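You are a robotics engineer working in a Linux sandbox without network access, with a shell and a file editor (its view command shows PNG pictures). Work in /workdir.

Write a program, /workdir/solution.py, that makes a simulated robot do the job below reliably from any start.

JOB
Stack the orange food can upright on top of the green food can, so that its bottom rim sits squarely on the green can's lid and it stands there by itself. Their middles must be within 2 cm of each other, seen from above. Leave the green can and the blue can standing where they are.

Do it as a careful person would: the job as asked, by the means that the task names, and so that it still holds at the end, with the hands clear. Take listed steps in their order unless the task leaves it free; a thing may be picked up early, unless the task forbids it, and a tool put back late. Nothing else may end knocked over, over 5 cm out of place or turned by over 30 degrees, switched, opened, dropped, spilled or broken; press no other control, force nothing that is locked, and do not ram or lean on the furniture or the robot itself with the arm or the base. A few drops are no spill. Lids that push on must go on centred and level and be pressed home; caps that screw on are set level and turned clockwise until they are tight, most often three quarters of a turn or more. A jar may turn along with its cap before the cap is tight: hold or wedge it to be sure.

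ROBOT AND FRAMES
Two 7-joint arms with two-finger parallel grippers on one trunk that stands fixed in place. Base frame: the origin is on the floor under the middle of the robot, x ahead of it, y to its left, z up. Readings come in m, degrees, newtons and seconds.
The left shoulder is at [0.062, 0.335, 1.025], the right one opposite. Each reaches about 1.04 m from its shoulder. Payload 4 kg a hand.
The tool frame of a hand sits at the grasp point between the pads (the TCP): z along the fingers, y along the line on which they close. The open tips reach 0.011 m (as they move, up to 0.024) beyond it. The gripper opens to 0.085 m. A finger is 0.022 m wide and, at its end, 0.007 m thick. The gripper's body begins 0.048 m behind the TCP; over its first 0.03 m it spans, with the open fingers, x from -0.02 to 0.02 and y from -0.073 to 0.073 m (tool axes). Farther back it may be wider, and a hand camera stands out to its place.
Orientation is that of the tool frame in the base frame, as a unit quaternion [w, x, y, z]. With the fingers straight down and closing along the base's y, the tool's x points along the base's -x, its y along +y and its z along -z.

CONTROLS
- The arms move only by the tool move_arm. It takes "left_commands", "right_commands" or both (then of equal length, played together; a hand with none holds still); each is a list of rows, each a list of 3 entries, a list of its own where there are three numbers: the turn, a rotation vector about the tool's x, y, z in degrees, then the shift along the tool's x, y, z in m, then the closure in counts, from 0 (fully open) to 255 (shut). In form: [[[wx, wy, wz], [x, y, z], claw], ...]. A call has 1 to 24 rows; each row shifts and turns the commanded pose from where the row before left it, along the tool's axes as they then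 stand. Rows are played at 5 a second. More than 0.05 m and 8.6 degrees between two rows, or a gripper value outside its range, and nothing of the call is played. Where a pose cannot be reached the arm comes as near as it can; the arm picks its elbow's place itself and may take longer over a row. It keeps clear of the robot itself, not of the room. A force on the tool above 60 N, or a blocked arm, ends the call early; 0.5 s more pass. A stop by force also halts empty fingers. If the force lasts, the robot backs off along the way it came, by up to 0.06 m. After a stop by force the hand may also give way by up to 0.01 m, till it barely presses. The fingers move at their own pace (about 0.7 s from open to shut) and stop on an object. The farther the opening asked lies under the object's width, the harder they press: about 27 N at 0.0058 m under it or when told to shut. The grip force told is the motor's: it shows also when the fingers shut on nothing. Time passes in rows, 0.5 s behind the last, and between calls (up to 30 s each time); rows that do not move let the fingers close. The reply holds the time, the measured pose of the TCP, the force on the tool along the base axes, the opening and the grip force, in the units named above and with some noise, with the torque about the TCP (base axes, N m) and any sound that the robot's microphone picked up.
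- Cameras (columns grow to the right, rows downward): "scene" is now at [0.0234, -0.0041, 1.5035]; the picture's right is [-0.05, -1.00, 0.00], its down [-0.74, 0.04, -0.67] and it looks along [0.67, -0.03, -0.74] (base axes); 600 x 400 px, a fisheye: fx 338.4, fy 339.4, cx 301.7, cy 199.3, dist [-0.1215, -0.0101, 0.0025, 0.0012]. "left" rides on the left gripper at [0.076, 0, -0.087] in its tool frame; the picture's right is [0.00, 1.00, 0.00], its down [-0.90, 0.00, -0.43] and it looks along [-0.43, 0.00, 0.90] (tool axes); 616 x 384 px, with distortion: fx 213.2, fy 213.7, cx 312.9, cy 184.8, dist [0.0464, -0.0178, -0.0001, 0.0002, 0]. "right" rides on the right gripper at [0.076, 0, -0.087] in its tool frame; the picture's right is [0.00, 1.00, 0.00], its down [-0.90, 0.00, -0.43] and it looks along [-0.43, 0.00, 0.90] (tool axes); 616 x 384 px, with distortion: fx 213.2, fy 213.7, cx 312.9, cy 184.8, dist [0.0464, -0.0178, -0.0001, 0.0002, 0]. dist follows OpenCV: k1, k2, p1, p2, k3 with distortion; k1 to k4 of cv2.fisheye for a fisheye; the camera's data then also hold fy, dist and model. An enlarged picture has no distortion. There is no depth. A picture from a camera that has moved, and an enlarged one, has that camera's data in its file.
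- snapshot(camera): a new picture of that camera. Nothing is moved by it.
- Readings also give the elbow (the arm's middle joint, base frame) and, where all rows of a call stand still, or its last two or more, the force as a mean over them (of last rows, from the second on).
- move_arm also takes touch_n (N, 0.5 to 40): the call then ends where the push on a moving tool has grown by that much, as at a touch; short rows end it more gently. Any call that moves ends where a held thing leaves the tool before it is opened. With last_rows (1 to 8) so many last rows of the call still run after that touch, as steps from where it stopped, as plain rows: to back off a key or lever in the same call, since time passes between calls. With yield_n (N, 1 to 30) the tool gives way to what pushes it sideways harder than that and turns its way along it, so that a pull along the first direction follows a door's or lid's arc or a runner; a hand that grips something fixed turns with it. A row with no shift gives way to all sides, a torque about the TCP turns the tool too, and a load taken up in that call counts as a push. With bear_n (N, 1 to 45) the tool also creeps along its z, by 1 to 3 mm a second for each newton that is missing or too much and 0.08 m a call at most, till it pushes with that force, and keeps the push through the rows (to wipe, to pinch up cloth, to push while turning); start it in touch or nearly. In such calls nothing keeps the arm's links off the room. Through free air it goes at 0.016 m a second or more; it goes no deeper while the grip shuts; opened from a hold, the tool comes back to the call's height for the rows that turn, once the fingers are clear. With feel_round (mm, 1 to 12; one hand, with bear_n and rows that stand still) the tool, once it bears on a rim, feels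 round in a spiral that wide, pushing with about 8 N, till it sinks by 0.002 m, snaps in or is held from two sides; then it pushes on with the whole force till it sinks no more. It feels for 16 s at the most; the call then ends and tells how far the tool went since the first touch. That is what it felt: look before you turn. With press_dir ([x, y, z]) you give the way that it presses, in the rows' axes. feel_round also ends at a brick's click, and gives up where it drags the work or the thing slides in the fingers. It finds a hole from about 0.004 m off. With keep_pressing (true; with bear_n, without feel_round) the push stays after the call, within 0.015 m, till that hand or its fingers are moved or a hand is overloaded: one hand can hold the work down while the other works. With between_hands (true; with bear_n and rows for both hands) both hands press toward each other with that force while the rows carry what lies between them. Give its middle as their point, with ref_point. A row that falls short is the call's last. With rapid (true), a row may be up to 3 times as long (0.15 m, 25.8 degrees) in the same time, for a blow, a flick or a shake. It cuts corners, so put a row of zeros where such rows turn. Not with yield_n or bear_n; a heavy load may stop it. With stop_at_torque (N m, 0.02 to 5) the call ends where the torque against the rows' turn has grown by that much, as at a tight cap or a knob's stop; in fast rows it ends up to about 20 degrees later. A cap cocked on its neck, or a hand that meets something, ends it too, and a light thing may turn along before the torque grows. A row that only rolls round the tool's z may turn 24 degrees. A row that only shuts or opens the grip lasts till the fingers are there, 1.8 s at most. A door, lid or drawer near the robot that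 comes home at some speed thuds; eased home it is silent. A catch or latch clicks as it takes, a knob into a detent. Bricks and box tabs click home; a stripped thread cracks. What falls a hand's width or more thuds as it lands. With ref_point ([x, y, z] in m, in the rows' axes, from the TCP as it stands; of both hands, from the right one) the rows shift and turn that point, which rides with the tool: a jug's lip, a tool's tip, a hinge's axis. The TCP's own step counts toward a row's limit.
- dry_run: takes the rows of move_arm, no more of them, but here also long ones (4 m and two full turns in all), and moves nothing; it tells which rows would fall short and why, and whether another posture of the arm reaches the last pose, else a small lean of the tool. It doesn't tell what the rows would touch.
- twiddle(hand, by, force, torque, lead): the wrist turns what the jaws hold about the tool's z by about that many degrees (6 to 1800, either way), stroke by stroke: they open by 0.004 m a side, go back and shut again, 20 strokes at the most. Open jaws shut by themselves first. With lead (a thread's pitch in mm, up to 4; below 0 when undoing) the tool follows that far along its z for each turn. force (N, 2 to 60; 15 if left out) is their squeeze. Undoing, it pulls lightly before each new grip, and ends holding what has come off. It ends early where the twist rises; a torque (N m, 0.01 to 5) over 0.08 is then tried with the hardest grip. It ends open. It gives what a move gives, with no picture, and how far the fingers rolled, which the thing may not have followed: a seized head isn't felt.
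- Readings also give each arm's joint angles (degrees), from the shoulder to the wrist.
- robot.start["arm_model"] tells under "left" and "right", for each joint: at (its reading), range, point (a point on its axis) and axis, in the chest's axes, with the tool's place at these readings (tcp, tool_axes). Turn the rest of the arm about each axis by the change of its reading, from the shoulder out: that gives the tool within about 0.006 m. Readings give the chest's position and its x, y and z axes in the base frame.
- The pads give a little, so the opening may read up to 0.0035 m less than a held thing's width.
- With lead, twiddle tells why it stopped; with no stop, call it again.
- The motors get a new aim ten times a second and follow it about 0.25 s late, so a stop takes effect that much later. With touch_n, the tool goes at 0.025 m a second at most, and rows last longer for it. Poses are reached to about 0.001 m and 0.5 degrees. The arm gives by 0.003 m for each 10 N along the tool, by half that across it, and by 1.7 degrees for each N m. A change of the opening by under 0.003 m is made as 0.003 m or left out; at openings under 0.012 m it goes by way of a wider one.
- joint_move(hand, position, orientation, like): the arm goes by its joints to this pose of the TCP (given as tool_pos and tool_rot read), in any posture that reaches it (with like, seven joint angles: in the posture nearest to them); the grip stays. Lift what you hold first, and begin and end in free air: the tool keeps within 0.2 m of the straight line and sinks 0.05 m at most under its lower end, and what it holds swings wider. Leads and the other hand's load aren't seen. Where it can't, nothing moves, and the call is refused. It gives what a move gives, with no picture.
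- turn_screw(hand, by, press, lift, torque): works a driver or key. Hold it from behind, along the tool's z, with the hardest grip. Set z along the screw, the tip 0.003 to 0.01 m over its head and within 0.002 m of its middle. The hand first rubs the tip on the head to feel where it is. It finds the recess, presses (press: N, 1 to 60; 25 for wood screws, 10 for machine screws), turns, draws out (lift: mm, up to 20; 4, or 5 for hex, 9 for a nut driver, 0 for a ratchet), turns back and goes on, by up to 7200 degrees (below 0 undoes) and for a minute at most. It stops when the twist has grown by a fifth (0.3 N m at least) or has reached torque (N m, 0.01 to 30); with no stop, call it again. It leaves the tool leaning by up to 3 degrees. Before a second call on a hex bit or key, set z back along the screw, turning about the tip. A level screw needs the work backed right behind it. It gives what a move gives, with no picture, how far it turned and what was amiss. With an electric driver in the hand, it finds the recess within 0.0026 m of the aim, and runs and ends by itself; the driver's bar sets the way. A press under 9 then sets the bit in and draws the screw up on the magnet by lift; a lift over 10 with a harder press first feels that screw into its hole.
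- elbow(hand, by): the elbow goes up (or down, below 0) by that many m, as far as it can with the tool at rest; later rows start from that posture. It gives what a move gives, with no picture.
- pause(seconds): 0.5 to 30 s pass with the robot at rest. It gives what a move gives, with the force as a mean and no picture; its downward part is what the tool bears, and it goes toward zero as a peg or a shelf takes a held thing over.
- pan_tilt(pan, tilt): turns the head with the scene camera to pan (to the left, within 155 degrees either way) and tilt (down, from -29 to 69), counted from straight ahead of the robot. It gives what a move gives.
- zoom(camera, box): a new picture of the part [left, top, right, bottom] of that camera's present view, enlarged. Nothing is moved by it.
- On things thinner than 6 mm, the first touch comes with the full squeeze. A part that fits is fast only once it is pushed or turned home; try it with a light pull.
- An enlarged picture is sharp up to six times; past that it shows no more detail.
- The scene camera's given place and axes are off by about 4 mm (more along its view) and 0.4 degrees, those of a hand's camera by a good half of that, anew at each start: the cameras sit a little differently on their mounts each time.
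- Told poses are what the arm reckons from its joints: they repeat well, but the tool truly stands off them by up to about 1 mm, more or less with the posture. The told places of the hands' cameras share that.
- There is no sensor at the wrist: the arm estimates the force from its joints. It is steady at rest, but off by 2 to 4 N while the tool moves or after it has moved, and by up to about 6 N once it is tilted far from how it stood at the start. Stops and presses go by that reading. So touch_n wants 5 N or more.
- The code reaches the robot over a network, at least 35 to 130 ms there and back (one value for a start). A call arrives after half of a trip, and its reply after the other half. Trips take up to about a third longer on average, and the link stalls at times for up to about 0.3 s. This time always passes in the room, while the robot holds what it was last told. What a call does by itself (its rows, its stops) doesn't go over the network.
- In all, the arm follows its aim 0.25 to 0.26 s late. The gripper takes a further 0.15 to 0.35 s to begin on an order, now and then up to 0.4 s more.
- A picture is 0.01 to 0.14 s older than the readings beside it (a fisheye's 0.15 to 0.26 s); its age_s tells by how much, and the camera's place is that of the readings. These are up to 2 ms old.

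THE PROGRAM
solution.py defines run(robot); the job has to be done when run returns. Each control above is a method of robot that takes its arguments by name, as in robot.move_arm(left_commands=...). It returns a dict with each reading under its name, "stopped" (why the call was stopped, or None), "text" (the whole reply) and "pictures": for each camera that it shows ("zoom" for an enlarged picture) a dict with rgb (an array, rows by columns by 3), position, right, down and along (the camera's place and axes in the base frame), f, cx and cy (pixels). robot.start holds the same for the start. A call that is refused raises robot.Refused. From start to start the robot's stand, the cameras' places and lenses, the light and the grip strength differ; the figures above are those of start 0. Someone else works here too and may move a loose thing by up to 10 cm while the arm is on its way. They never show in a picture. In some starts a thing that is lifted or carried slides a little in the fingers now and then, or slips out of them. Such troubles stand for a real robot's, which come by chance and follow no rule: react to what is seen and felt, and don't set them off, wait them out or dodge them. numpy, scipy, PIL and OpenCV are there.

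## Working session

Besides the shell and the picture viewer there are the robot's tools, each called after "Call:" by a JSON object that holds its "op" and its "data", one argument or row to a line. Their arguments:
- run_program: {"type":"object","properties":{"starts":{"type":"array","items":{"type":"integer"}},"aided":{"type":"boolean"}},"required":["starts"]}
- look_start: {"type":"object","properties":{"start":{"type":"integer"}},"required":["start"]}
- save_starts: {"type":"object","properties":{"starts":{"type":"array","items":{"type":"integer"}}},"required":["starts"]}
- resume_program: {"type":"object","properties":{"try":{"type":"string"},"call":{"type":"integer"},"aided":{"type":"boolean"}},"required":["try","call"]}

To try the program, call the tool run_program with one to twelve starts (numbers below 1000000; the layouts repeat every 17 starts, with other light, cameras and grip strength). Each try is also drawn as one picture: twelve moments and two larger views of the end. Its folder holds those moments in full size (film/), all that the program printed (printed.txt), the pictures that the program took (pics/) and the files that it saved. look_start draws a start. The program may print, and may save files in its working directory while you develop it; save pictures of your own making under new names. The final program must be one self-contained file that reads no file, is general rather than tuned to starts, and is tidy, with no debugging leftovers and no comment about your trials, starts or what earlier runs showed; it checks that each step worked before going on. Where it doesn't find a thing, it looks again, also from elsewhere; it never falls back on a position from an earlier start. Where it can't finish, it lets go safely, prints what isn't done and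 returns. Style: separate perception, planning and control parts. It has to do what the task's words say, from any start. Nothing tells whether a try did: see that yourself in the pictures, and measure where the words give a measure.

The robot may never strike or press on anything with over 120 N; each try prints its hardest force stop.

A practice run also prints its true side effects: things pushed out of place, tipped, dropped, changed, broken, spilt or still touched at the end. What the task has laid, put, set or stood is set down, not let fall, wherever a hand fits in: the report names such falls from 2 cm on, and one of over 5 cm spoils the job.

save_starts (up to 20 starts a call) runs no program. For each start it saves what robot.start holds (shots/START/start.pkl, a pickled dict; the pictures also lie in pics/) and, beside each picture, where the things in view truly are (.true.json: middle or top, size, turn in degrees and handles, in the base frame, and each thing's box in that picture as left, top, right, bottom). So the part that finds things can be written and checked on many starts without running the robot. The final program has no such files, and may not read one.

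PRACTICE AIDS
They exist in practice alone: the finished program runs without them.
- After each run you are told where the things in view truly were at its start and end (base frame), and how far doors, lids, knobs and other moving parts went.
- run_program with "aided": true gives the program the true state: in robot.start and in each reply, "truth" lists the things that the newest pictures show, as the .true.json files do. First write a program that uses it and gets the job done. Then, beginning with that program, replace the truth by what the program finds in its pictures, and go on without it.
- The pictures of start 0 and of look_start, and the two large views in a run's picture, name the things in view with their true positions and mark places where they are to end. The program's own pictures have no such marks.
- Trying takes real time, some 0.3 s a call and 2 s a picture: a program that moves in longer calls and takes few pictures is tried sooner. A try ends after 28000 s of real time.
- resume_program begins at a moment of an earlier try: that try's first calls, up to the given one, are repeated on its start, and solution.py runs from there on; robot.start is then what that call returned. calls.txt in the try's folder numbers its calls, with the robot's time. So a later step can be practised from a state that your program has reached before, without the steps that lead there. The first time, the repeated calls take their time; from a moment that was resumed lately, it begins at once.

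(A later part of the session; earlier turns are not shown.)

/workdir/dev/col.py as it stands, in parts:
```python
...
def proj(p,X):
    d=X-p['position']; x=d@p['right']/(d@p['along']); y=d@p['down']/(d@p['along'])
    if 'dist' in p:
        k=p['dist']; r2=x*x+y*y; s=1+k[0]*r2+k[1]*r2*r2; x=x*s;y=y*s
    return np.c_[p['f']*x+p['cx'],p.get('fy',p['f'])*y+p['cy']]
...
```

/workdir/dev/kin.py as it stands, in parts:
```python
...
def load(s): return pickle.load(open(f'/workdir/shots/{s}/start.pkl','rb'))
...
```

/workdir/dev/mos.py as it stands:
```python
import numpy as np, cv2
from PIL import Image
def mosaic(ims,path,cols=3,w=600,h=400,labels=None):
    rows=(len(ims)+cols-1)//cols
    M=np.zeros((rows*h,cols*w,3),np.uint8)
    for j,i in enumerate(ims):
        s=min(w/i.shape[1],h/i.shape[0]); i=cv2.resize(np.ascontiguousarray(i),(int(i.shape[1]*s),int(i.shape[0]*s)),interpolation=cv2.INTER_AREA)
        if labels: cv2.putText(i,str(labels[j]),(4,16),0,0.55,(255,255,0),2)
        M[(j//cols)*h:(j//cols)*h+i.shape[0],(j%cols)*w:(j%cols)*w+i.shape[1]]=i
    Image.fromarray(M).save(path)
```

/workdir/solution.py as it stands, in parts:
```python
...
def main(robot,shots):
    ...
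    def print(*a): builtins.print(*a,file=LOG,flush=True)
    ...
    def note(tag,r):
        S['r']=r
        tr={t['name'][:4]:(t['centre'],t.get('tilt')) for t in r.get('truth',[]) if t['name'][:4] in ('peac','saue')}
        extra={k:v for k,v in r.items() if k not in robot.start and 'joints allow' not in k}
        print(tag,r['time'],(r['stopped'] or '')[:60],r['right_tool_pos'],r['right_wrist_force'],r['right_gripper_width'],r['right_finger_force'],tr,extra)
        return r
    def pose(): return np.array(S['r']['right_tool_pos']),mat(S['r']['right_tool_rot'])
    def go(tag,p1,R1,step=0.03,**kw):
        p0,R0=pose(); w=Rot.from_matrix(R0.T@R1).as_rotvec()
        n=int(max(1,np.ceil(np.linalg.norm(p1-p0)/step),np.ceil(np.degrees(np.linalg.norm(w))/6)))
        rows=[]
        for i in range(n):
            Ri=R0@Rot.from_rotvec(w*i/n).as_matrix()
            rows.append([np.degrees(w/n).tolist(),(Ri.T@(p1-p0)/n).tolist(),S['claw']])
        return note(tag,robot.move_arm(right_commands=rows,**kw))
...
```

View /tmp/a.png

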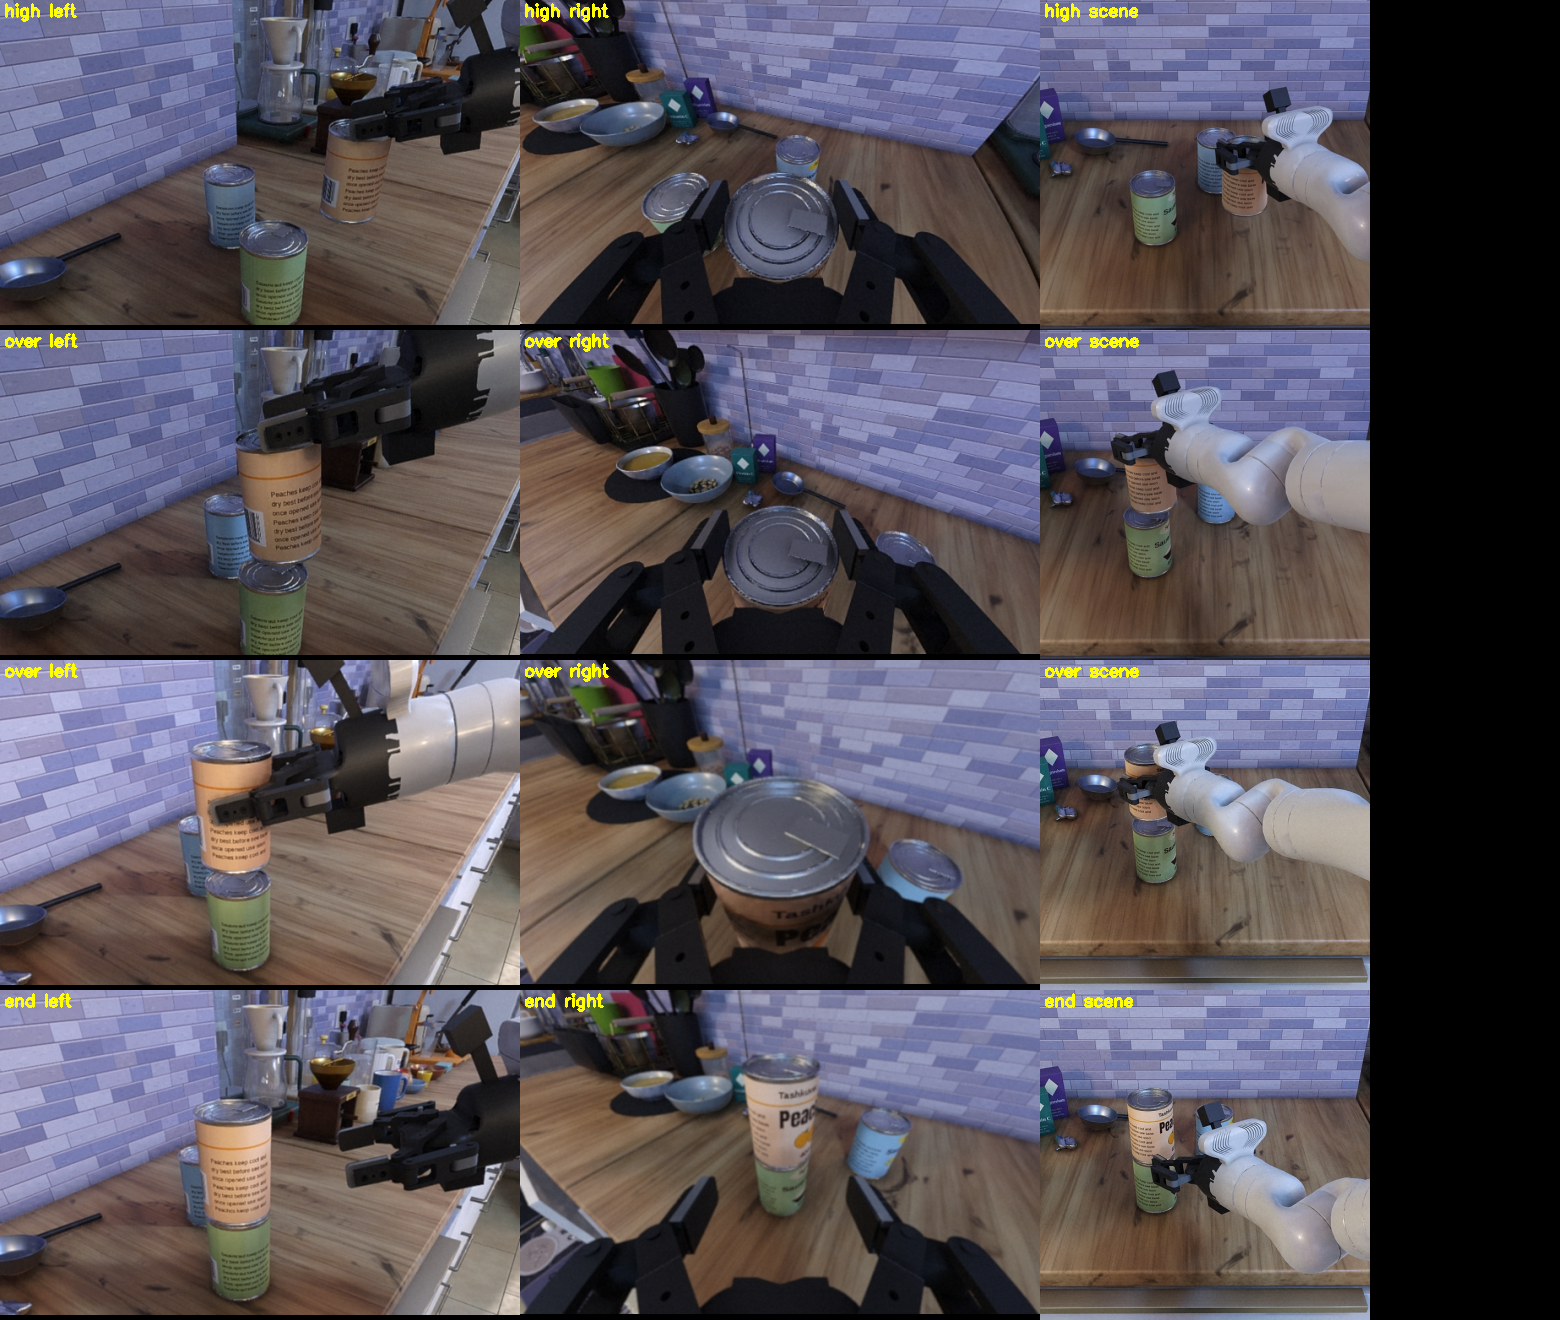

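```bash
cd /workdir/dev; python3 -c "
import pickle,cv2
from mos import *
s=pickle.load(open('../runs/007_start12/shots.pkl','rb'))
print([(i,x[0],x[1]) for i,x in enumerate(s)])
g=lambda t,c:[x[2]['rgb'] for x in s if x[0]==t and x[1]==c][0]
ims=[g('near','right')[80:310,200:430],g('closed','right')[100:340,190:440],g('over','left')[170:380,190:400],g('survey','scene')[250:440,350:540]]
ims=[cv2.resize(i,(800,int(800*i.shape[0]/i.shape[1])),interpolation=cv2.INTER_CUBIC) for i in ims]
mosaic(ims,'/tmp/a.png',2,640,640)"
```

```text
[(0, 'survey', 'left'), (1, 'survey', 'right'), (2, 'survey', 'scene'), (3, 'pre', 'left'), (4, 'pre', 'right'), (5, 'pre', 'scene'), (6, 'near', 'right'), (7, 'closed', 'right'), (8, 'high', 'left'), (9, 'high', 'right'), (10, 'high', 'scene'), (11, 'over', 'left'), (12, 'over', 'right'), (13, 'over', 'scene'), (14, 'end', 'left'), (15, 'end', 'right'), (16, 'end', 'scene')]
```

View /tmp/a.png

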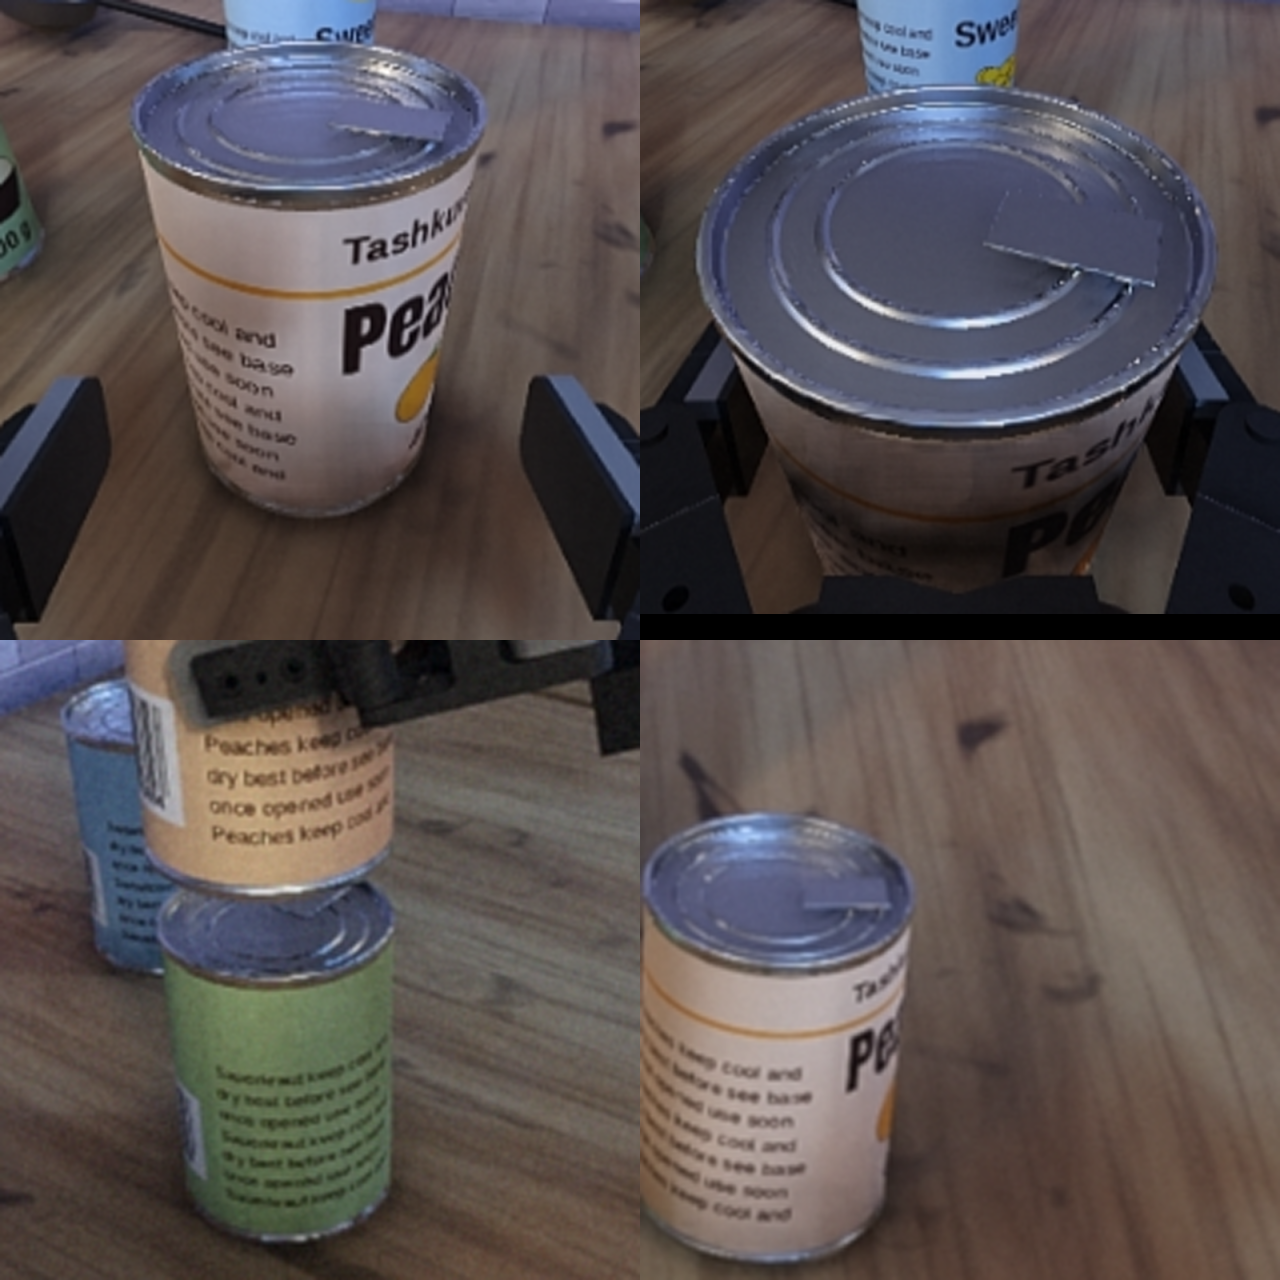

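```bash
cd /workdir/dev; cat > p0_head.py <<'EOF'
"""Stack the orange food can on the green one.

The right hand takes the orange can from the side, sets it on the green can and
lets go. The left hand only holds its camera at the side of the work.

Parts: geometry, perception (pictures -> cans), planning (cans -> poses of the
hand), control (poses -> calls of the robot), and the job that ties them up.
"""
from dataclasses import dataclass, replace

import cv2
import numpy as np
from scipy.optimize import least_squares
from scipy.spatial.transform import Rotation

# ================================================================== geometry

UP = np.array([0.0, 0.0, 1.0])


def unit(vectors):
    return vectors / np.maximum(np.linalg.norm(vectors, axis=-1, keepdims=True), 1e-9)


def turn(rotvec):
    return Rotation.from_rotvec(rotvec).as_matrix()


def angle_between(a, b):
    return float(np.degrees(np.arccos(np.clip(unit(a) @ unit(b), -1, 1))))


def level_distance(a, b):
    return float(np.linalg.norm((a - b)[:2]))


def heading(yaw):
    return np.array([np.cos(np.radians(yaw)), np.sin(np.radians(yaw)), 0.0])


def grid(low, high, step):
    """All points of a lattice between two corners, one a row."""
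    ticks = [np.arange(a, b + step / 2, step) for a, b in zip(low, high)]
    return np.stack(np.meshgrid(*ticks, indexing="ij"), -1).reshape(-1, len(ticks))


@dataclass(frozen=True, eq=False)
class Pose:
    """A frame: its origin, and its axes as the columns of a matrix."""
    position: np.ndarray
    axes: np.ndarray

    def shifted(self, by):
        return Pose(self.position + by, self.axes)

    def to_world(self, points):
        return self.position + np.asarray(points) @ self.axes.T

    def to_local(self, points):
        return (np.asarray(points) - self.position) @ self.axes

    def toward(self, goal, part):
        """The pose that lies this part of the straight way to the goal."""
        twist = Rotation.from_matrix(self.axes.T @ goal.axes).as_rotvec()
        return Pose(self.position + part * (goal.position - self.position),
                    self.axes @ turn(part * twist))

    def angle_to(self, goal):
        return float(np.degrees(Rotation.from_matrix(self.axes.T @ goal.axes).magnitude()))


@dataclass(frozen=True, eq=False)
class Cylinder:
    """A can (its axis points to the lid) or a piece of an arm."""
    centre: np.ndarray
    axis: np.ndarray
    radius: float
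    height: float

    @staticmethod
    def between(a, b, radius):
        return Cylinder((a + b) / 2, unit(b - a), radius, float(np.linalg.norm(b - a)))

    @property
    def top(self):
        return self.centre + self.axis * self.height / 2

    @property
    def bottom(self):
        return self.centre - self.axis * self.height / 2

    @property
    def tilt(self):
        return angle_between(self.axis, UP)

    def carried(self, start, end):
        """Where it ends up if it rides with a frame from one pose to another."""
        return replace(self, centre=end.to_world(start.to_local(self.centre)),
                       axis=end.axes @ start.axes.T @ self.axis)

    def distance(self, points):
        """From each point to the surface; below zero inside."""
        offset = points - self.centre
        along = offset @ self.axis
        across = np.linalg.norm(offset - along[..., None] * self.axis, axis=-1)
        out = np.stack([across - self.radius, np.abs(along) - self.height / 2], -1)
        return np.linalg.norm(np.maximum(out, 0), axis=-1) + np.minimum(out.max(-1), 0)

    def hides(self, eye, points):
        """Whether it stands on the line of sight to each point."""
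        start, ray = eye - self.centre, points - eye
        start_along, ray_along = start @ self.axis, ray @ self.axis + 1e-9
        start_across = start - start_along * self.axis
        ray_across = ray - ray_along[..., None] * self.axis
        a = (ray_across ** 2).sum(-1) + 1e-12
        b = ray_across @ start_across
        square = b * b - a * (start_across @ start_across - self.radius ** 2)
        root = np.sqrt(np.maximum(square, 0))
        ends = [(side * self.height / 2 - start_along) / ray_along for side in (-1, 1)]
        enters = np.maximum(np.maximum((-b - root) / a, np.minimum(*ends)), 0)
        leaves = np.minimum(np.minimum((-b + root) / a, np.maximum(*ends)), 1)
        return (square > 0) & (enters < leaves)


def hand_shape(tool, opening):
    """The fingers, their links, the gripper's body and the wrist as cylinders."""
    pieces = [((0, 0, -0.062), (0, 0, -0.16), 0.038), ((0, 0, -0.16), (0, 0, -0.35), 0.048)]
    for side in (-1, 1):
        pad = side * (opening / 2 + 0.006)
        pieces.append(((0, pad, 0.016), (0, pad, -0.03), 0.011))
        pieces.append(((0, pad + side * 0.008, -0.025), (0, side * 0.05, -0.085), 0.022))
    return [Cylinder.between(*tool.to_world([a, b]), radius) for a, b, radius in pieces]


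EOF
cat > p1_perc.py <<'EOF'
# ================================================================ perception

USUAL_CAN = Cylinder(np.zeros(3), UP, 0.037, 0.108)   # a 400 g can; the fit measures the size
BEAD = 0.004                                          # bare metal at each end of the label
HUES = {"orange": (20, 45), "green": (120, 60), "blue": (210, 35), "metal": (235, 75)}
MOUNT_ERROR = {"scene": (0.004, 0.4), "left": (0.0025, 0.25), "right": (0.0025, 0.25)}  # m, deg
BRIGHTNESS_WEIGHT = 0.5     # shading and print change the brightness more than the colour


class View:
    """An enlarged picture, which has no distortion, with its camera's place."""

    def __init__(self, camera, picture, mount, blockers=()):
        self.camera = camera
        self.told = Pose(np.array(picture["position"]),
                         np.stack([picture[k] for k in ("right", "down", "along")], 1))
        self.focal = picture["f"]
        self.middle = np.array([picture["cx"], picture["cy"]])
        self.blockers = list(blockers)
        self.remount(mount)
        red, green, blue = cv2.split(np.log(picture["rgb"].astype(np.float32) + 8))
        self.colours = cv2.merge([BRIGHTNESS_WEIGHT * (red + green + blue) / 3,
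                                  red - (green + blue) / 2, 0.866 * (green - blue)])

    def mounted(self, mount):
        """The camera's pose if it sits off its told one by this shift and turn."""
        return Pose(self.told.to_world(mount[:3]), self.told.axes @ turn(mount[3:]))

    def remount(self, mount):
        self.mount = np.array(mount)
        self.pose = self.mounted(self.mount)

    def project(self, points, pose=None):
        local = (pose or self.pose).to_local(points)
        return self.focal * local[..., :2] / np.maximum(local[..., 2:], 1e-3) + self.middle

    def scale(self, point):
        """Pixels for each metre at that point."""
        return self.focal / max(self.pose.to_local(point)[2], 0.05)

    def shows(self, points, others=()):
        size = np.array(self.colours.shape[1::-1])
        pixels = self.project(points)
        shown = ((pixels > 2) & (pixels < size - 3)).all(-1)
        for blocker in (*self.blockers, *others):
            shown &= ~blocker.hides(self.pose.position, points)
        return shown

    def blurred(self, pixels):
        return cv2.GaussianBlur(self.colours, (0, 0), max(pixels, 0.6))


def sample(image, pixels):
    """The image's values at a table of pixel places."""
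    return cv2.remap(image, pixels.astype(np.float32), None, cv2.INTER_LINEAR,
                     borderMode=cv2.BORDER_REPLICATE)


def likeness(colours, name):
    """How well each colour goes with the named one, from 0 to 1."""
    hue, spread = HUES[name]
    off = (np.degrees(np.arctan2(colours[..., 2], colours[..., 1])) - hue + 180) % 360 - 180
    strength = np.hypot(colours[..., 1], colours[..., 2])
    return np.clip(3 * (1.15 - np.abs(off) / spread), 0, 1) * np.clip(strength / 0.06, 0, 1)


class Aspect:
    """What is seen from one eye of a can that is tried at many centres."""

    def __init__(self, can, centres, eye):
        self.can, self.centres = can, centres[:, None]
        to_eye = eye - self.centres
        along = to_eye @ can.axis
        across = to_eye - along[..., None] * can.axis
        self.front = unit(across)
        self.side = np.cross(can.axis, self.front)
        self.grazing = np.arccos(np.minimum(can.radius / np.linalg.norm(across, axis=-1), 0.99))
        self.near_end = np.sign(along)
        self.end_shown = np.abs(along) > can.height / 2 + 0.15 * np.linalg.norm(to_eye, axis=-1)

    def points(self, angles, heights, reach=1.0):
        ring = np.cos(angles)[..., None] * self.front + np.sin(angles)[..., None] * self.side
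        return (self.centres + self.can.radius * reach * ring
                + np.asarray(heights)[..., None] * self.can.axis)

    def outline(self, count):
        """Points on the two flanks, the label's two ends and the far half of the end
        in view; a point a little further along the line for each; which ones exist."""
        spots = (np.arange(count) + 0.5) / count * 2 - 1
        label, end = self.can.height / 2 - BEAD, self.near_end * self.can.height / 2
        grazing = self.grazing * np.ones(count)

        def lines(s):
            return np.concatenate([self.points(grazing, s * label),
                                   self.points(-grazing, s * label),
                                   self.points(0.9 * s * grazing, label),
                                   self.points(0.9 * s * grazing, -label),
                                   self.points(np.pi + s * (np.pi - grazing), end)], 1)

        exists = np.ones((len(self.centres), 5 * count), bool)
        exists[:, -count:] = self.end_shown
        return lines(spots), lines(spots + 0.01), exists

    def label(self):
        angles, heights = grid((-0.6, -0.6), (0.6, 0.6), 0.4).T
        return self.points(angles * self.grazing, heights * self.can.height / 2)

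    def end(self):
        return self.points(np.arange(6) * np.pi / 3, self.near_end * self.can.height / 2, 0.6)


def normals_of(view, points, further):
    tangents = unit(view.project(further) - view.project(points))
    return np.stack([-tangents[..., 1], tangents[..., 0]], -1)


def shown_mean(values, shown, otherwise):
    """The mean over each row's shown values, drawn to `otherwise` where few are shown."""
    return ((values * shown).sum(-1) + otherwise) / (shown.sum(-1) + 1)


class Matcher:
    """Rates in one view how much a can of some colour seems to be at many places."""

    def __init__(self, view, colour, around, blur):
        self.view = view
        pixels = blur * view.scale(around)
        smooth = view.blurred(pixels)
        self.slopes = [cv2.Sobel(smooth, cv2.CV_32F, *d) * max(pixels, 1) / 8
                       for d in ((1, 0), (0, 1))]
        self.label_map = likeness(smooth, colour).astype(np.float32)
        self.metal_map = likeness(smooth, "metal").astype(np.float32)

    def rate(self, can, centres, others):
        """A rating from 0 to 1 for each centre, and the share of its outline in view."""
        view = self.view
        aspect = Aspect(can, centres, view.pose.position)
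        points, further, exists = aspect.outline(8)
        shown = exists & view.shows(points, others)
        normals, pixels = normals_of(view, points, further), view.project(points)
        slope_x, slope_y = (sample(slope, pixels) for slope in self.slopes)
        across = np.linalg.norm(slope_x * normals[..., :1] + slope_y * normals[..., 1:], axis=-1)
        along = np.linalg.norm(slope_y * normals[..., :1] - slope_x * normals[..., 1:], axis=-1)
        edge = shown_mean((across - along) / (across + along + 0.02), shown, 0)
        label, end = aspect.label(), aspect.end()
        coloured = shown_mean(sample(self.label_map, view.project(label)),
                              view.shows(label, others), 0.7)
        metal = shown_mean(sample(self.metal_map, view.project(end)),
                           view.shows(end, others) & aspect.end_shown, 0.7)
        rating = np.maximum(edge, 0) * np.minimum(coloured / 0.7, 1) * np.minimum(0.3 + metal, 1)
        return rating, shown.sum(-1) / exists.sum(-1)


def search(views, colour, shapes, centres, others=(), blur=0.003):
    """The best rated can among these shapes at these centres, and its rating."""
    matchers = [Matcher(view, colour, centres.mean(0), blur) for view in views]
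    best, best_rating = None, -1.0
    for shape in shapes:
        for chunk in np.array_split(centres, len(centres) // 4000 + 1):
            ratings, shares = np.stack([m.rate(shape, chunk, others) for m in matchers], 1)
            total = (ratings * shares).sum(0) / np.maximum(shares.sum(0), 0.5 * len(views))
            if total.max() > best_rating:
                best, best_rating = replace(shape, centre=chunk[total.argmax()]), total.max()
    return best, float(best_rating)


def find_edges(view, can, others, slack):
    """The picture's edges along a can's outline, which may be off by `slack` metres.

    Gives the outline's points, their normals in the picture, the edges' pixels and
    their weights; None if too little of the can is in view."""
    points, further, exists = (a[0] for a in Aspect(can, can.centre[None], view.pose.position).outline(20))
    shown = exists & view.shows(points, others)
    if shown.sum() < 15:
        return None
    points, normals = points[shown], normals_of(view, points[shown], further[shown])
    pixels, scale = view.project(points), view.scale(can.centre)
    step, near = 0.00025 * scale, 6                    # quarter millimetres
    loose = int(slack / 0.00025)
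    half = max(4, round(1.5 / step))                   # width on each side of an edge
    offsets = np.arange(-loose - near - half, loose + near + half + 1) * step
    tangents = normals[:, ::-1] * [1, -1]
    image = view.blurred(0.0003 * scale)
    profiles = np.mean([sample(image, (pixels + side * scale * tangents)[:, None]
                               + offsets[:, None] * normals[:, None])
                        for side in np.linspace(-0.0015, 0.0015, 5)], 0)
    kernel = np.r_[-np.ones(half), 0, np.ones(half)][None] / half
    steps = np.linalg.norm(cv2.filter2D(profiles, -1, kernel), axis=-1)[:, half:-half]
    rows, middle = np.arange(len(points)), loose + near

    shifts = grid((-loose, -loose), (loose, loose), 2)
    shifts = shifts[np.linalg.norm(shifts, axis=1) <= loose]
    places = middle + np.rint(shifts @ normals.T).astype(int)
    places = places[(steps / (steps + 0.1))[rows, places].sum(1).argmax()]

    window = steps[rows[:, None], places[:, None] + np.arange(-near, near + 1)]
    peaks = window.argmax(1)
    weights = window.max(1) / (window.max(1) + 0.05) * (peaks > 0) * (peaks < 2 * near)
    edges = pixels + ((places + peaks - near - middle) * step)[:, None] * normals
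    return points, normals, edges, weights


def fit(views, cans, slack, fixed=(), tilting=(), sizing=False, calibrating=False):
    """Move the cans till their outlines lie on the edges in all views.

    `fixed` cans only hide things. The cans whose indices are in `tilting` may tilt.
    With `sizing` their common size is fitted, with `calibrating` the cameras' mounts."""
    cameras = sorted({view.camera for view in views}) if calibrating else []
    count = 5 * len(cans)
    spread = np.concatenate(
        [[0.02, 0.02, 0.02] + [0.2 if i in tilting else 1e-6] * 2 for i in range(len(cans))]
        + [[0.002, 0.003] if sizing else [1e-8, 1e-8]]
        + [np.repeat([MOUNT_ERROR[c][0], np.radians(MOUNT_ERROR[c][1])], 3) for c in cameras])

    def state(scaled):
        values, moved = scaled * spread, []
        for can, own in zip(cans, values[:count].reshape(-1, 5)):
            across = np.linalg.svd(can.axis[None])[2][1:]
            moved.append(Cylinder(can.centre + own[:3], unit(can.axis + own[3:] @ across),
                                  can.radius + values[count], can.height + values[count + 1]))
        return moved, dict(zip(cameras, values[count + 2:].reshape(-1, 6)))

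    def misfit(scaled, anchors, matches):
        moved, mounts = state(scaled)
        parts = [scaled]
        for view, i, (points, normals, edges, weights) in matches:
            old, new = anchors[i], moved[i]
            along = (points - old.centre) @ old.axis
            across = points - old.centre - along[:, None] * old.axis
            across = across - (across @ new.axis)[:, None] * new.axis
            points = (new.centre + across * new.radius / old.radius
                      + along[:, None] * new.axis * new.height / old.height)
            pose = view.mounted(mounts[view.camera]) if calibrating else None
            gaps = ((view.project(points, pose) - edges) * normals).sum(1) / view.scale(old.centre)
            gaps = gaps / 0.0007
            parts.append(0.7 * weights * np.sign(gaps) * np.sqrt(np.log1p(gaps ** 2)))
        return np.concatenate(parts)

    scaled, current = np.zeros(len(spread)), list(cans)
    for reach in (slack, slack / 2, min(slack / 4, 0.001), 0):
        matches = [(view, i, find_edges(view, can, (*fixed, *current[:i], *current[i + 1:]), reach))
                   for view in views for i, can in enumerate(current)]
        matches = [match for match in matches if match[2] is not None]
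        scaled = least_squares(misfit, scaled, args=(current, matches), method="lm",
                               max_nfev=15 * len(spread)).x
        current, mounts = state(scaled)
        for view in views if calibrating else ():
            view.remount(mounts[view.camera])
    return current


def rating_of(views, colour, can, others=()):
    return search(views, colour, [can], can.centre[None], others, blur=0.0015)[1]


EOF
cat > data.py <<'EOF'
import pickle,glob,numpy as np,cv2,sys,time
exec(open('p0_head.py').read()); exec(open('p1_perc.py').read())
from mos import mosaic
np.set_printoptions(precision=1,suppress=True,linewidth=190)
def undist(p):
    if 'dist' not in p: return p
    K=np.array([[p['f'],0,p['cx']],[0,p['fy'],p['cy']],[0,0,1]]); K2=K.copy(); K2[1,1]=p['f']
    q={k:v for k,v in p.items() if k not in('dist','fy')}; q['rgb']=cv2.undistort(p['rgb'],K,np.array(p['dist']),None,K2); return q
def tool(r,s='right'):
    q=r[s+'_tool_rot']; return Pose(np.array(r[s+'_tool_pos']),Rotation.from_quat([*q[1:],q[0]]).as_matrix())
NAMES={'peac':'orange','saue':'green','swee':'blue'}
def load(f):
    S=pickle.load(open(f,'rb')); out=[]; T={}
    for tag,cam,p,r in S:
        for t in r['truth']:
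            if t['name'][:4] in NAMES: T[NAMES[t['name'][:4]]]=replace(USUAL_CAN,centre=np.array(t['centre']))
        bl=hand_shape(tool(r),r['right_gripper_width'])+hand_shape(tool(r,'left'),0.085)
        bl.append(Cylinder.between(tool(r).to_world([0,0,-0.31]),np.array(r['right_elbow']),0.05))
        p=undist(p); v=View(cam,p,np.zeros(6),bl); v.rgb=p['rgb']; v.tool=tool(r)
        if not out or out[-1][0]!=tag or cam in out[-1][1]: out.append([tag,{},None])
        out[-1][1][cam]=v; out[-1][2]=dict(T)
    for o in out: o[2].setdefault('blue',T['blue'])
    return out
def draw(v,cans,z=2):
    im=cv2.resize(v.rgb,None,fx=z,fy=z,interpolation=cv2.INTER_CUBIC); allp=[]
    for i,c in enumerate(cans):
        e=find_edges(v,c,cans[:i]+cans[i+1:],0)
        if e is None: continue
        for p,q,w in zip(v.project(e[0]),e[2],e[3]):
            allp.append(p); cv2.circle(im,tuple(np.rint((p+.5)*z-.5).astype(int)),1,(255,0,0) if w>0 else (255,255,0),-1)
    if not allp: return im
    a=np.array(allp)*z; lo=np.maximum(a.min(0)-30,0).astype(int); hi=(a.max(0)+30).astype(int)
    return im[lo[1]:hi[1],lo[0]:hi[0]]
EOF
cat > t1.py <<'EOF'
from data import *
ims=[]
for f in sorted(glob.glob('../runs/007*/shots.pkl')):
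    D=load(f); tag,V,T=D[0]; views=list(V.values()); t0=time.time()
    cans=list(T.values())
    c=fit(views,cans,0.012,sizing=True,calibrating=True)
    print(f[-17:-10],'err',*[(a.centre-b.centre)*1e3 for a,b in zip(c,cans)],'size',round(c[0].radius*1e3,2),round(c[0].height*1e3,2),'rate',*[round(rating_of(views,n,a,[b for b in c if b is not a]),2) for n,a in zip(T,c)],round(time.time()-t0,1))
    print('     mounts',*[np.r_[v.mount[:3]*1e3,np.degrees(v.mount[3:])] for v in views])
    if len(ims)<6: ims+=[draw(v,c) for v in views]
mosaic(ims,'/tmp/a.png',3,520,460)
EOF
python3 t1.py
```

```text
start10 err [-3.4 -0.1  1.1] [-3.4 -0.6 -0.9] [-5.6  0.7  0.1] size 37.21 108.42 rate 0.53 0.6 0.56 1.7
     mounts [ 1.8  0.9 -1.  -0.1 -0.   0.3] [-0.6  0.1  3.3  0.1  0.2 -0. ] [ 3.5 -5.9 -2.6 -0.5  0.3 -0.2]
start11 err [-0.7 -0.2 -0.7] [ 0.  -0.5 -2.3] [-1.4  0.3 -1.8] size 37.35 108.76 rate 0.55 0.6 0.58 1.1
     mounts [-0.6  1.9 -2.2  0.2 -0.   0.1] [ 0.1  2.  -1.2 -0.2  0.1 -0.1] [ 4.7 -6.1  5.9 -0.1  0.1  0.2]
start12 err [-0.5  1.  -1.5] [-0.6  1.1 -2.6] [-1.5  1.7 -2.5] size 37.42 109.23 rate 0.54 0.59 0.57 1.4
     mounts [ 1.4  1.3 -1.4 -0.2 -0.   0.2] [-0.4  0.2  1.9 -0.2  0.3 -0.1] [ 4.1 -5.3  0.2  0.1  0.4 -0.2]
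start13 err [-0.6 -1.4  0.6] [ 0.3 -2.  -0.8] [-1.3 -1.2 -0.6] size 37.28 108.98 rate 0.54 0.59 0.58 1.4
     mounts [ 0.9  1.6 -1.2  0.3  0.1  0.1] [-0.9 -0.4  1.6 -0.1  0.1  0.3] [ 5.8 -4.1 -0.1  0.  -0.2 -0.2]
start15 err [-0.7 -0.2 -1.2] [ 0.6  0.3 -2.8] [-0.5  0.5 -2.2] size 37.42 109.17 rate 0.55 0.57 0.59 1.1
     mounts [ 0.9  0.6  0.7 -0.3  0.1 -0. ] [-0.1  0.1  0.4  0.1  0.2 -0.1] [-1.1 -3.5 -1.1 -0.1 -0.  -0.5]
_start3 err [-1.5 -0.1 -1.4] [-2.  -0.3 -1.5] [-2.6  0.5 -1.7] size 37.37 109.34 rate 0.55 0.63 0.56 1.3
     mounts [ 0.9  0.5  0.4  0.1 -0.   0. ] [-0.6  0.2  1.2 -0.1  0.   0. ] [ 0.7 -4.3 -1.9 -0.1  0.   0.3]
_start4 err [-0.7  0.3 -3.2] [-0.3  0.9 -4.6] [-1.1  1.2 -4.1] size 37.45 109.5 rate 0.56 0.6 0.58 1.4
     mounts [ 0.9  1.  -1.4 -0.2  0.   0.2] [ 1.2  0.7 -0.4 -0.1  0.2 -0.1] [-1.3 -3.7  3.8 -0.6 -0.4 -0.3]
_start5 err [-1.3 -1.6 -0.9] [-0.7 -2.1 -2.1] [-2.3 -1.  -1.9] size 37.39 109.07 rate 0.54 0.6 0.58 1.3
     mounts [ 1.5  2.  -2.3  0.3  0.1  0.3] [ 0.2  0.1  1.4 -0.3  0.2  0. ] [ 4.3 -5.5  2.4 -0.3 -0.3 -0. ]
_start6 err [-1.4  0.7 -0.7] [-1.4  0.1 -1.1] [-3.1  0.9 -0.4] size 37.35 109.14 rate 0.54 0.6 0.56 1.2
     mounts [-1.8 -0.7 -0.4  0.   0.  -0.1] [-0.8  2.  -1.2 -0.1  0.  -0.1] [ 2.4 -1.   2.1  0.2 -0.  -0.5]
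_start7 err [-2.8 -1.5 -1.6] [-2.  -1.9 -2.7] [-3.6 -1.7 -2.3] size 37.29 109.04 rate 0.55 0.56 0.57 2.0
     mounts [1.1 0.9 0.4 0.  0.  0.2] [-1.2 -0.6  1.9 -0.3  0.3 -0.1] [ 3.5 -4.  -3.1 -0.3 -0.1 -0.1]
_start8 err [-1.4  0.1 -4.5] [-1.1  0.8 -6.1] [-1.3  1.2 -6.1] size 37.53 109.79 rate 0.56 0.62 0.61 1.2
     mounts [ 0.9  0.3 -3.9 -0.1  0.1  0.3] [ 0.7  2.   1.4 -0.3  0.4 -0.2] [ 3.3 -4.8  5.1 -0.3 -0.1 -0.1]
_start9 err [-3.6  0.7  1.7] [-2.9 -0.2  0.5] [-5.   0.9  1.4] size 37.21 108.64 rate 0.53 0.61 0.56 1.7
     mounts [-0.  -1.  -0.9 -0.   0.1  0.2] [-1.4  2.   2.6 -0.1  0.1 -0.3] [ 3.9 -4.3 -2.3 -0.6  0.5 -0.3]
```

View /tmp/a.png

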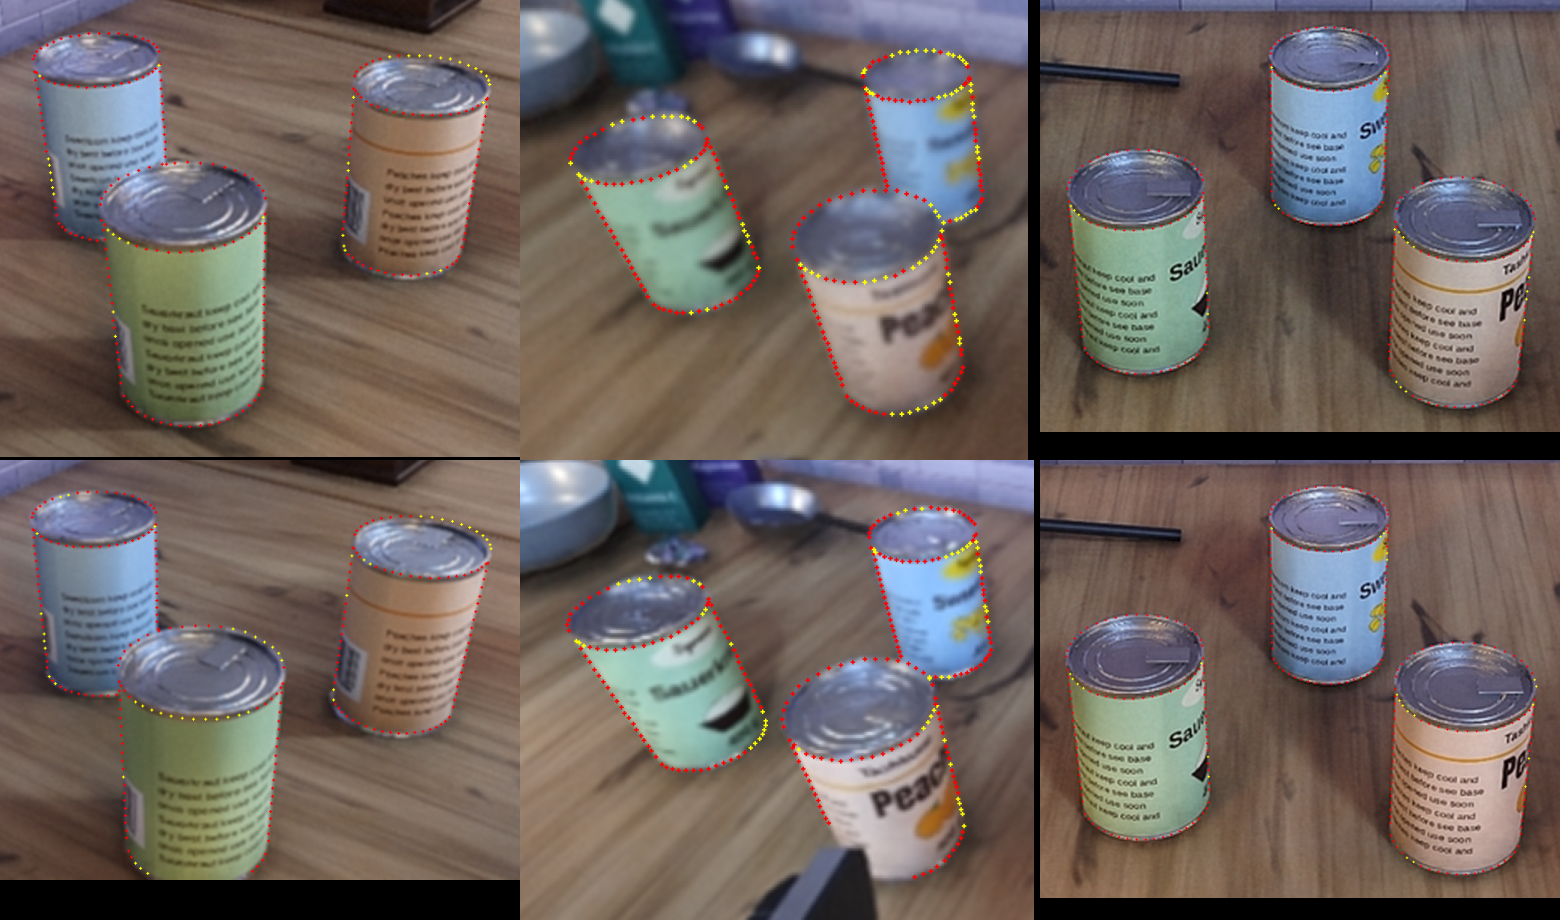

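```bash
cd /workdir/dev; cat > t2.py <<'EOF'
from data import *
from scipy.sparse import lil_matrix
obs=[]; runs=sorted(glob.glob('../runs/007*/shots.pkl'))
for k,f in enumerate(runs):
    D=load(f)
    for tag,V,T in D[:3]:
        if tag not in('survey','pre','near'): continue
        for cam,v in V.items():
            if cam!='right' and tag!='survey': continue
            for n,c in T.items():
                others=[b for b in T.values() if b is not c]
                g=fit([v],[c],0.012,fixed=others)[0]
                if rating_of([v],n,g,others)<0.3: continue
                e=find_edges(v,g,others,0.0005)
                if e is None: continue
                p,nm,ed,w=e; loc=p-g.centre
                part=np.where(loc[:,2]>0.053,3,np.where(loc[:,2]>0.0499,1,np.where(loc[:,2]<-0.0499,2,0)))
                obs.append((k,cam,v,c,loc,part,nm,ed,w))
cams=['left','right','scene']
def res(x):
    sh=x[:12]*1e-3; M=x[12:].reshape(len(runs),3,6); out=[]
    for k,cam,v,c,loc,part,nm,ed,w in obs:
        l=loc.copy(); l[:,:2]*=(1+np.array([sh[0],sh[0],sh[0],sh[1]])[part]/0.037)[:,None]; l[:,2]+=np.array([0,sh[2],sh[3],sh[4]])[part]
        m=M[k,cams.index(cam)]; px=v.project(c.centre+l,v.mounted(np.r_[m[:3]*1e-3,np.radians(m[3:]*0.1)]))+x[5:7]
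        g=((px-ed)*nm).sum(1)/v.scale(c.centre)/0.0007
        out.append(0.7*w*np.sign(g)*np.sqrt(np.log1p(g*g)))
    out.append((M/np.array([2.5,2.5,4])[:,None]).ravel()); out.append(x[:12]*0.01)
    return np.concatenate(out)
x0=np.zeros(12+18*len(runs)); n=len(res(x0)); S=lil_matrix((n,len(x0)),dtype=int); i=0
for k,cam,v,c,loc,*_ in obs:
    S[i:i+len(loc),:12]=1; j=12+18*k+6*cams.index(cam); S[i:i+len(loc),j:j+6]=1; i+=len(loc)
for j in range(18*len(runs)): S[i+j,12+j]=1
for j in range(12): S[i+18*len(runs)+j,j]=1
r=least_squares(res,x0,jac_sparsity=S,max_nfev=60,x_scale='jac')
np.set_printoptions(precision=2)
print('shape r_side,r_far,top label,bottom label,far z,px',r.x[:7],r.cost,n)
M=r.x[12:].reshape(len(runs),3,6)
for i,c in enumerate(cams): print(c,'mean',M[:,i].mean(0),'std',M[:,i].std(0))
print(M[:,1])
EOF
time python3 t2.py
```

```text
shape r_side,r_far,top label,bottom label,far z,px [ 0.38  0.23 -1.61 -3.   -0.96 -0.83 -0.25] 967.3208678322865 16849
left mean [ 0.46  0.19 -1.16  0.02 -1.99  1.62] std [1.3  1.8  1.35 1.97 0.8  1.18]
right mean [ 0.5   1.32  1.51  0.65 -0.18  0.29] std [0.92 1.25 1.88 1.74 1.18 1.36]
scene mean [ 0.73 -2.37 -0.33 -0.37  0.96 -0.02] std [2.17 1.26 3.32 2.44 2.7  2.25]
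[[ 0.36  1.79  4.19  4.57  1.74  1.27]
 [ 1.5   3.14 -2.06  0.23 -1.77 -0.26]
 [ 0.4   2.95  2.5   0.87  1.09  1.66]
 [-0.35 -0.46  2.06 -0.38 -1.87  2.11]
 [ 0.75  0.87  0.16  2.98 -0.14 -1.44]
 [-0.81  1.62  3.62  2.31 -1.04  1.98]
 [ 1.62  0.81 -0.4   0.8   0.33  1.11]
 [ 0.88  0.06  1.43 -1.54 -0.57  0.71]
 [-0.04  1.95 -0.69 -0.96 -1.07 -0.  ]
 [-1.21 -1.01  2.72 -0.85  0.85 -0.64]
 [ 1.8   1.82  0.92  0.46  1.32 -0.65]
 [ 1.04  2.32  3.7  -0.68 -1.01 -2.39]]
real	0m17.986s
user	0m21.026s
sys	0m0.622s
```

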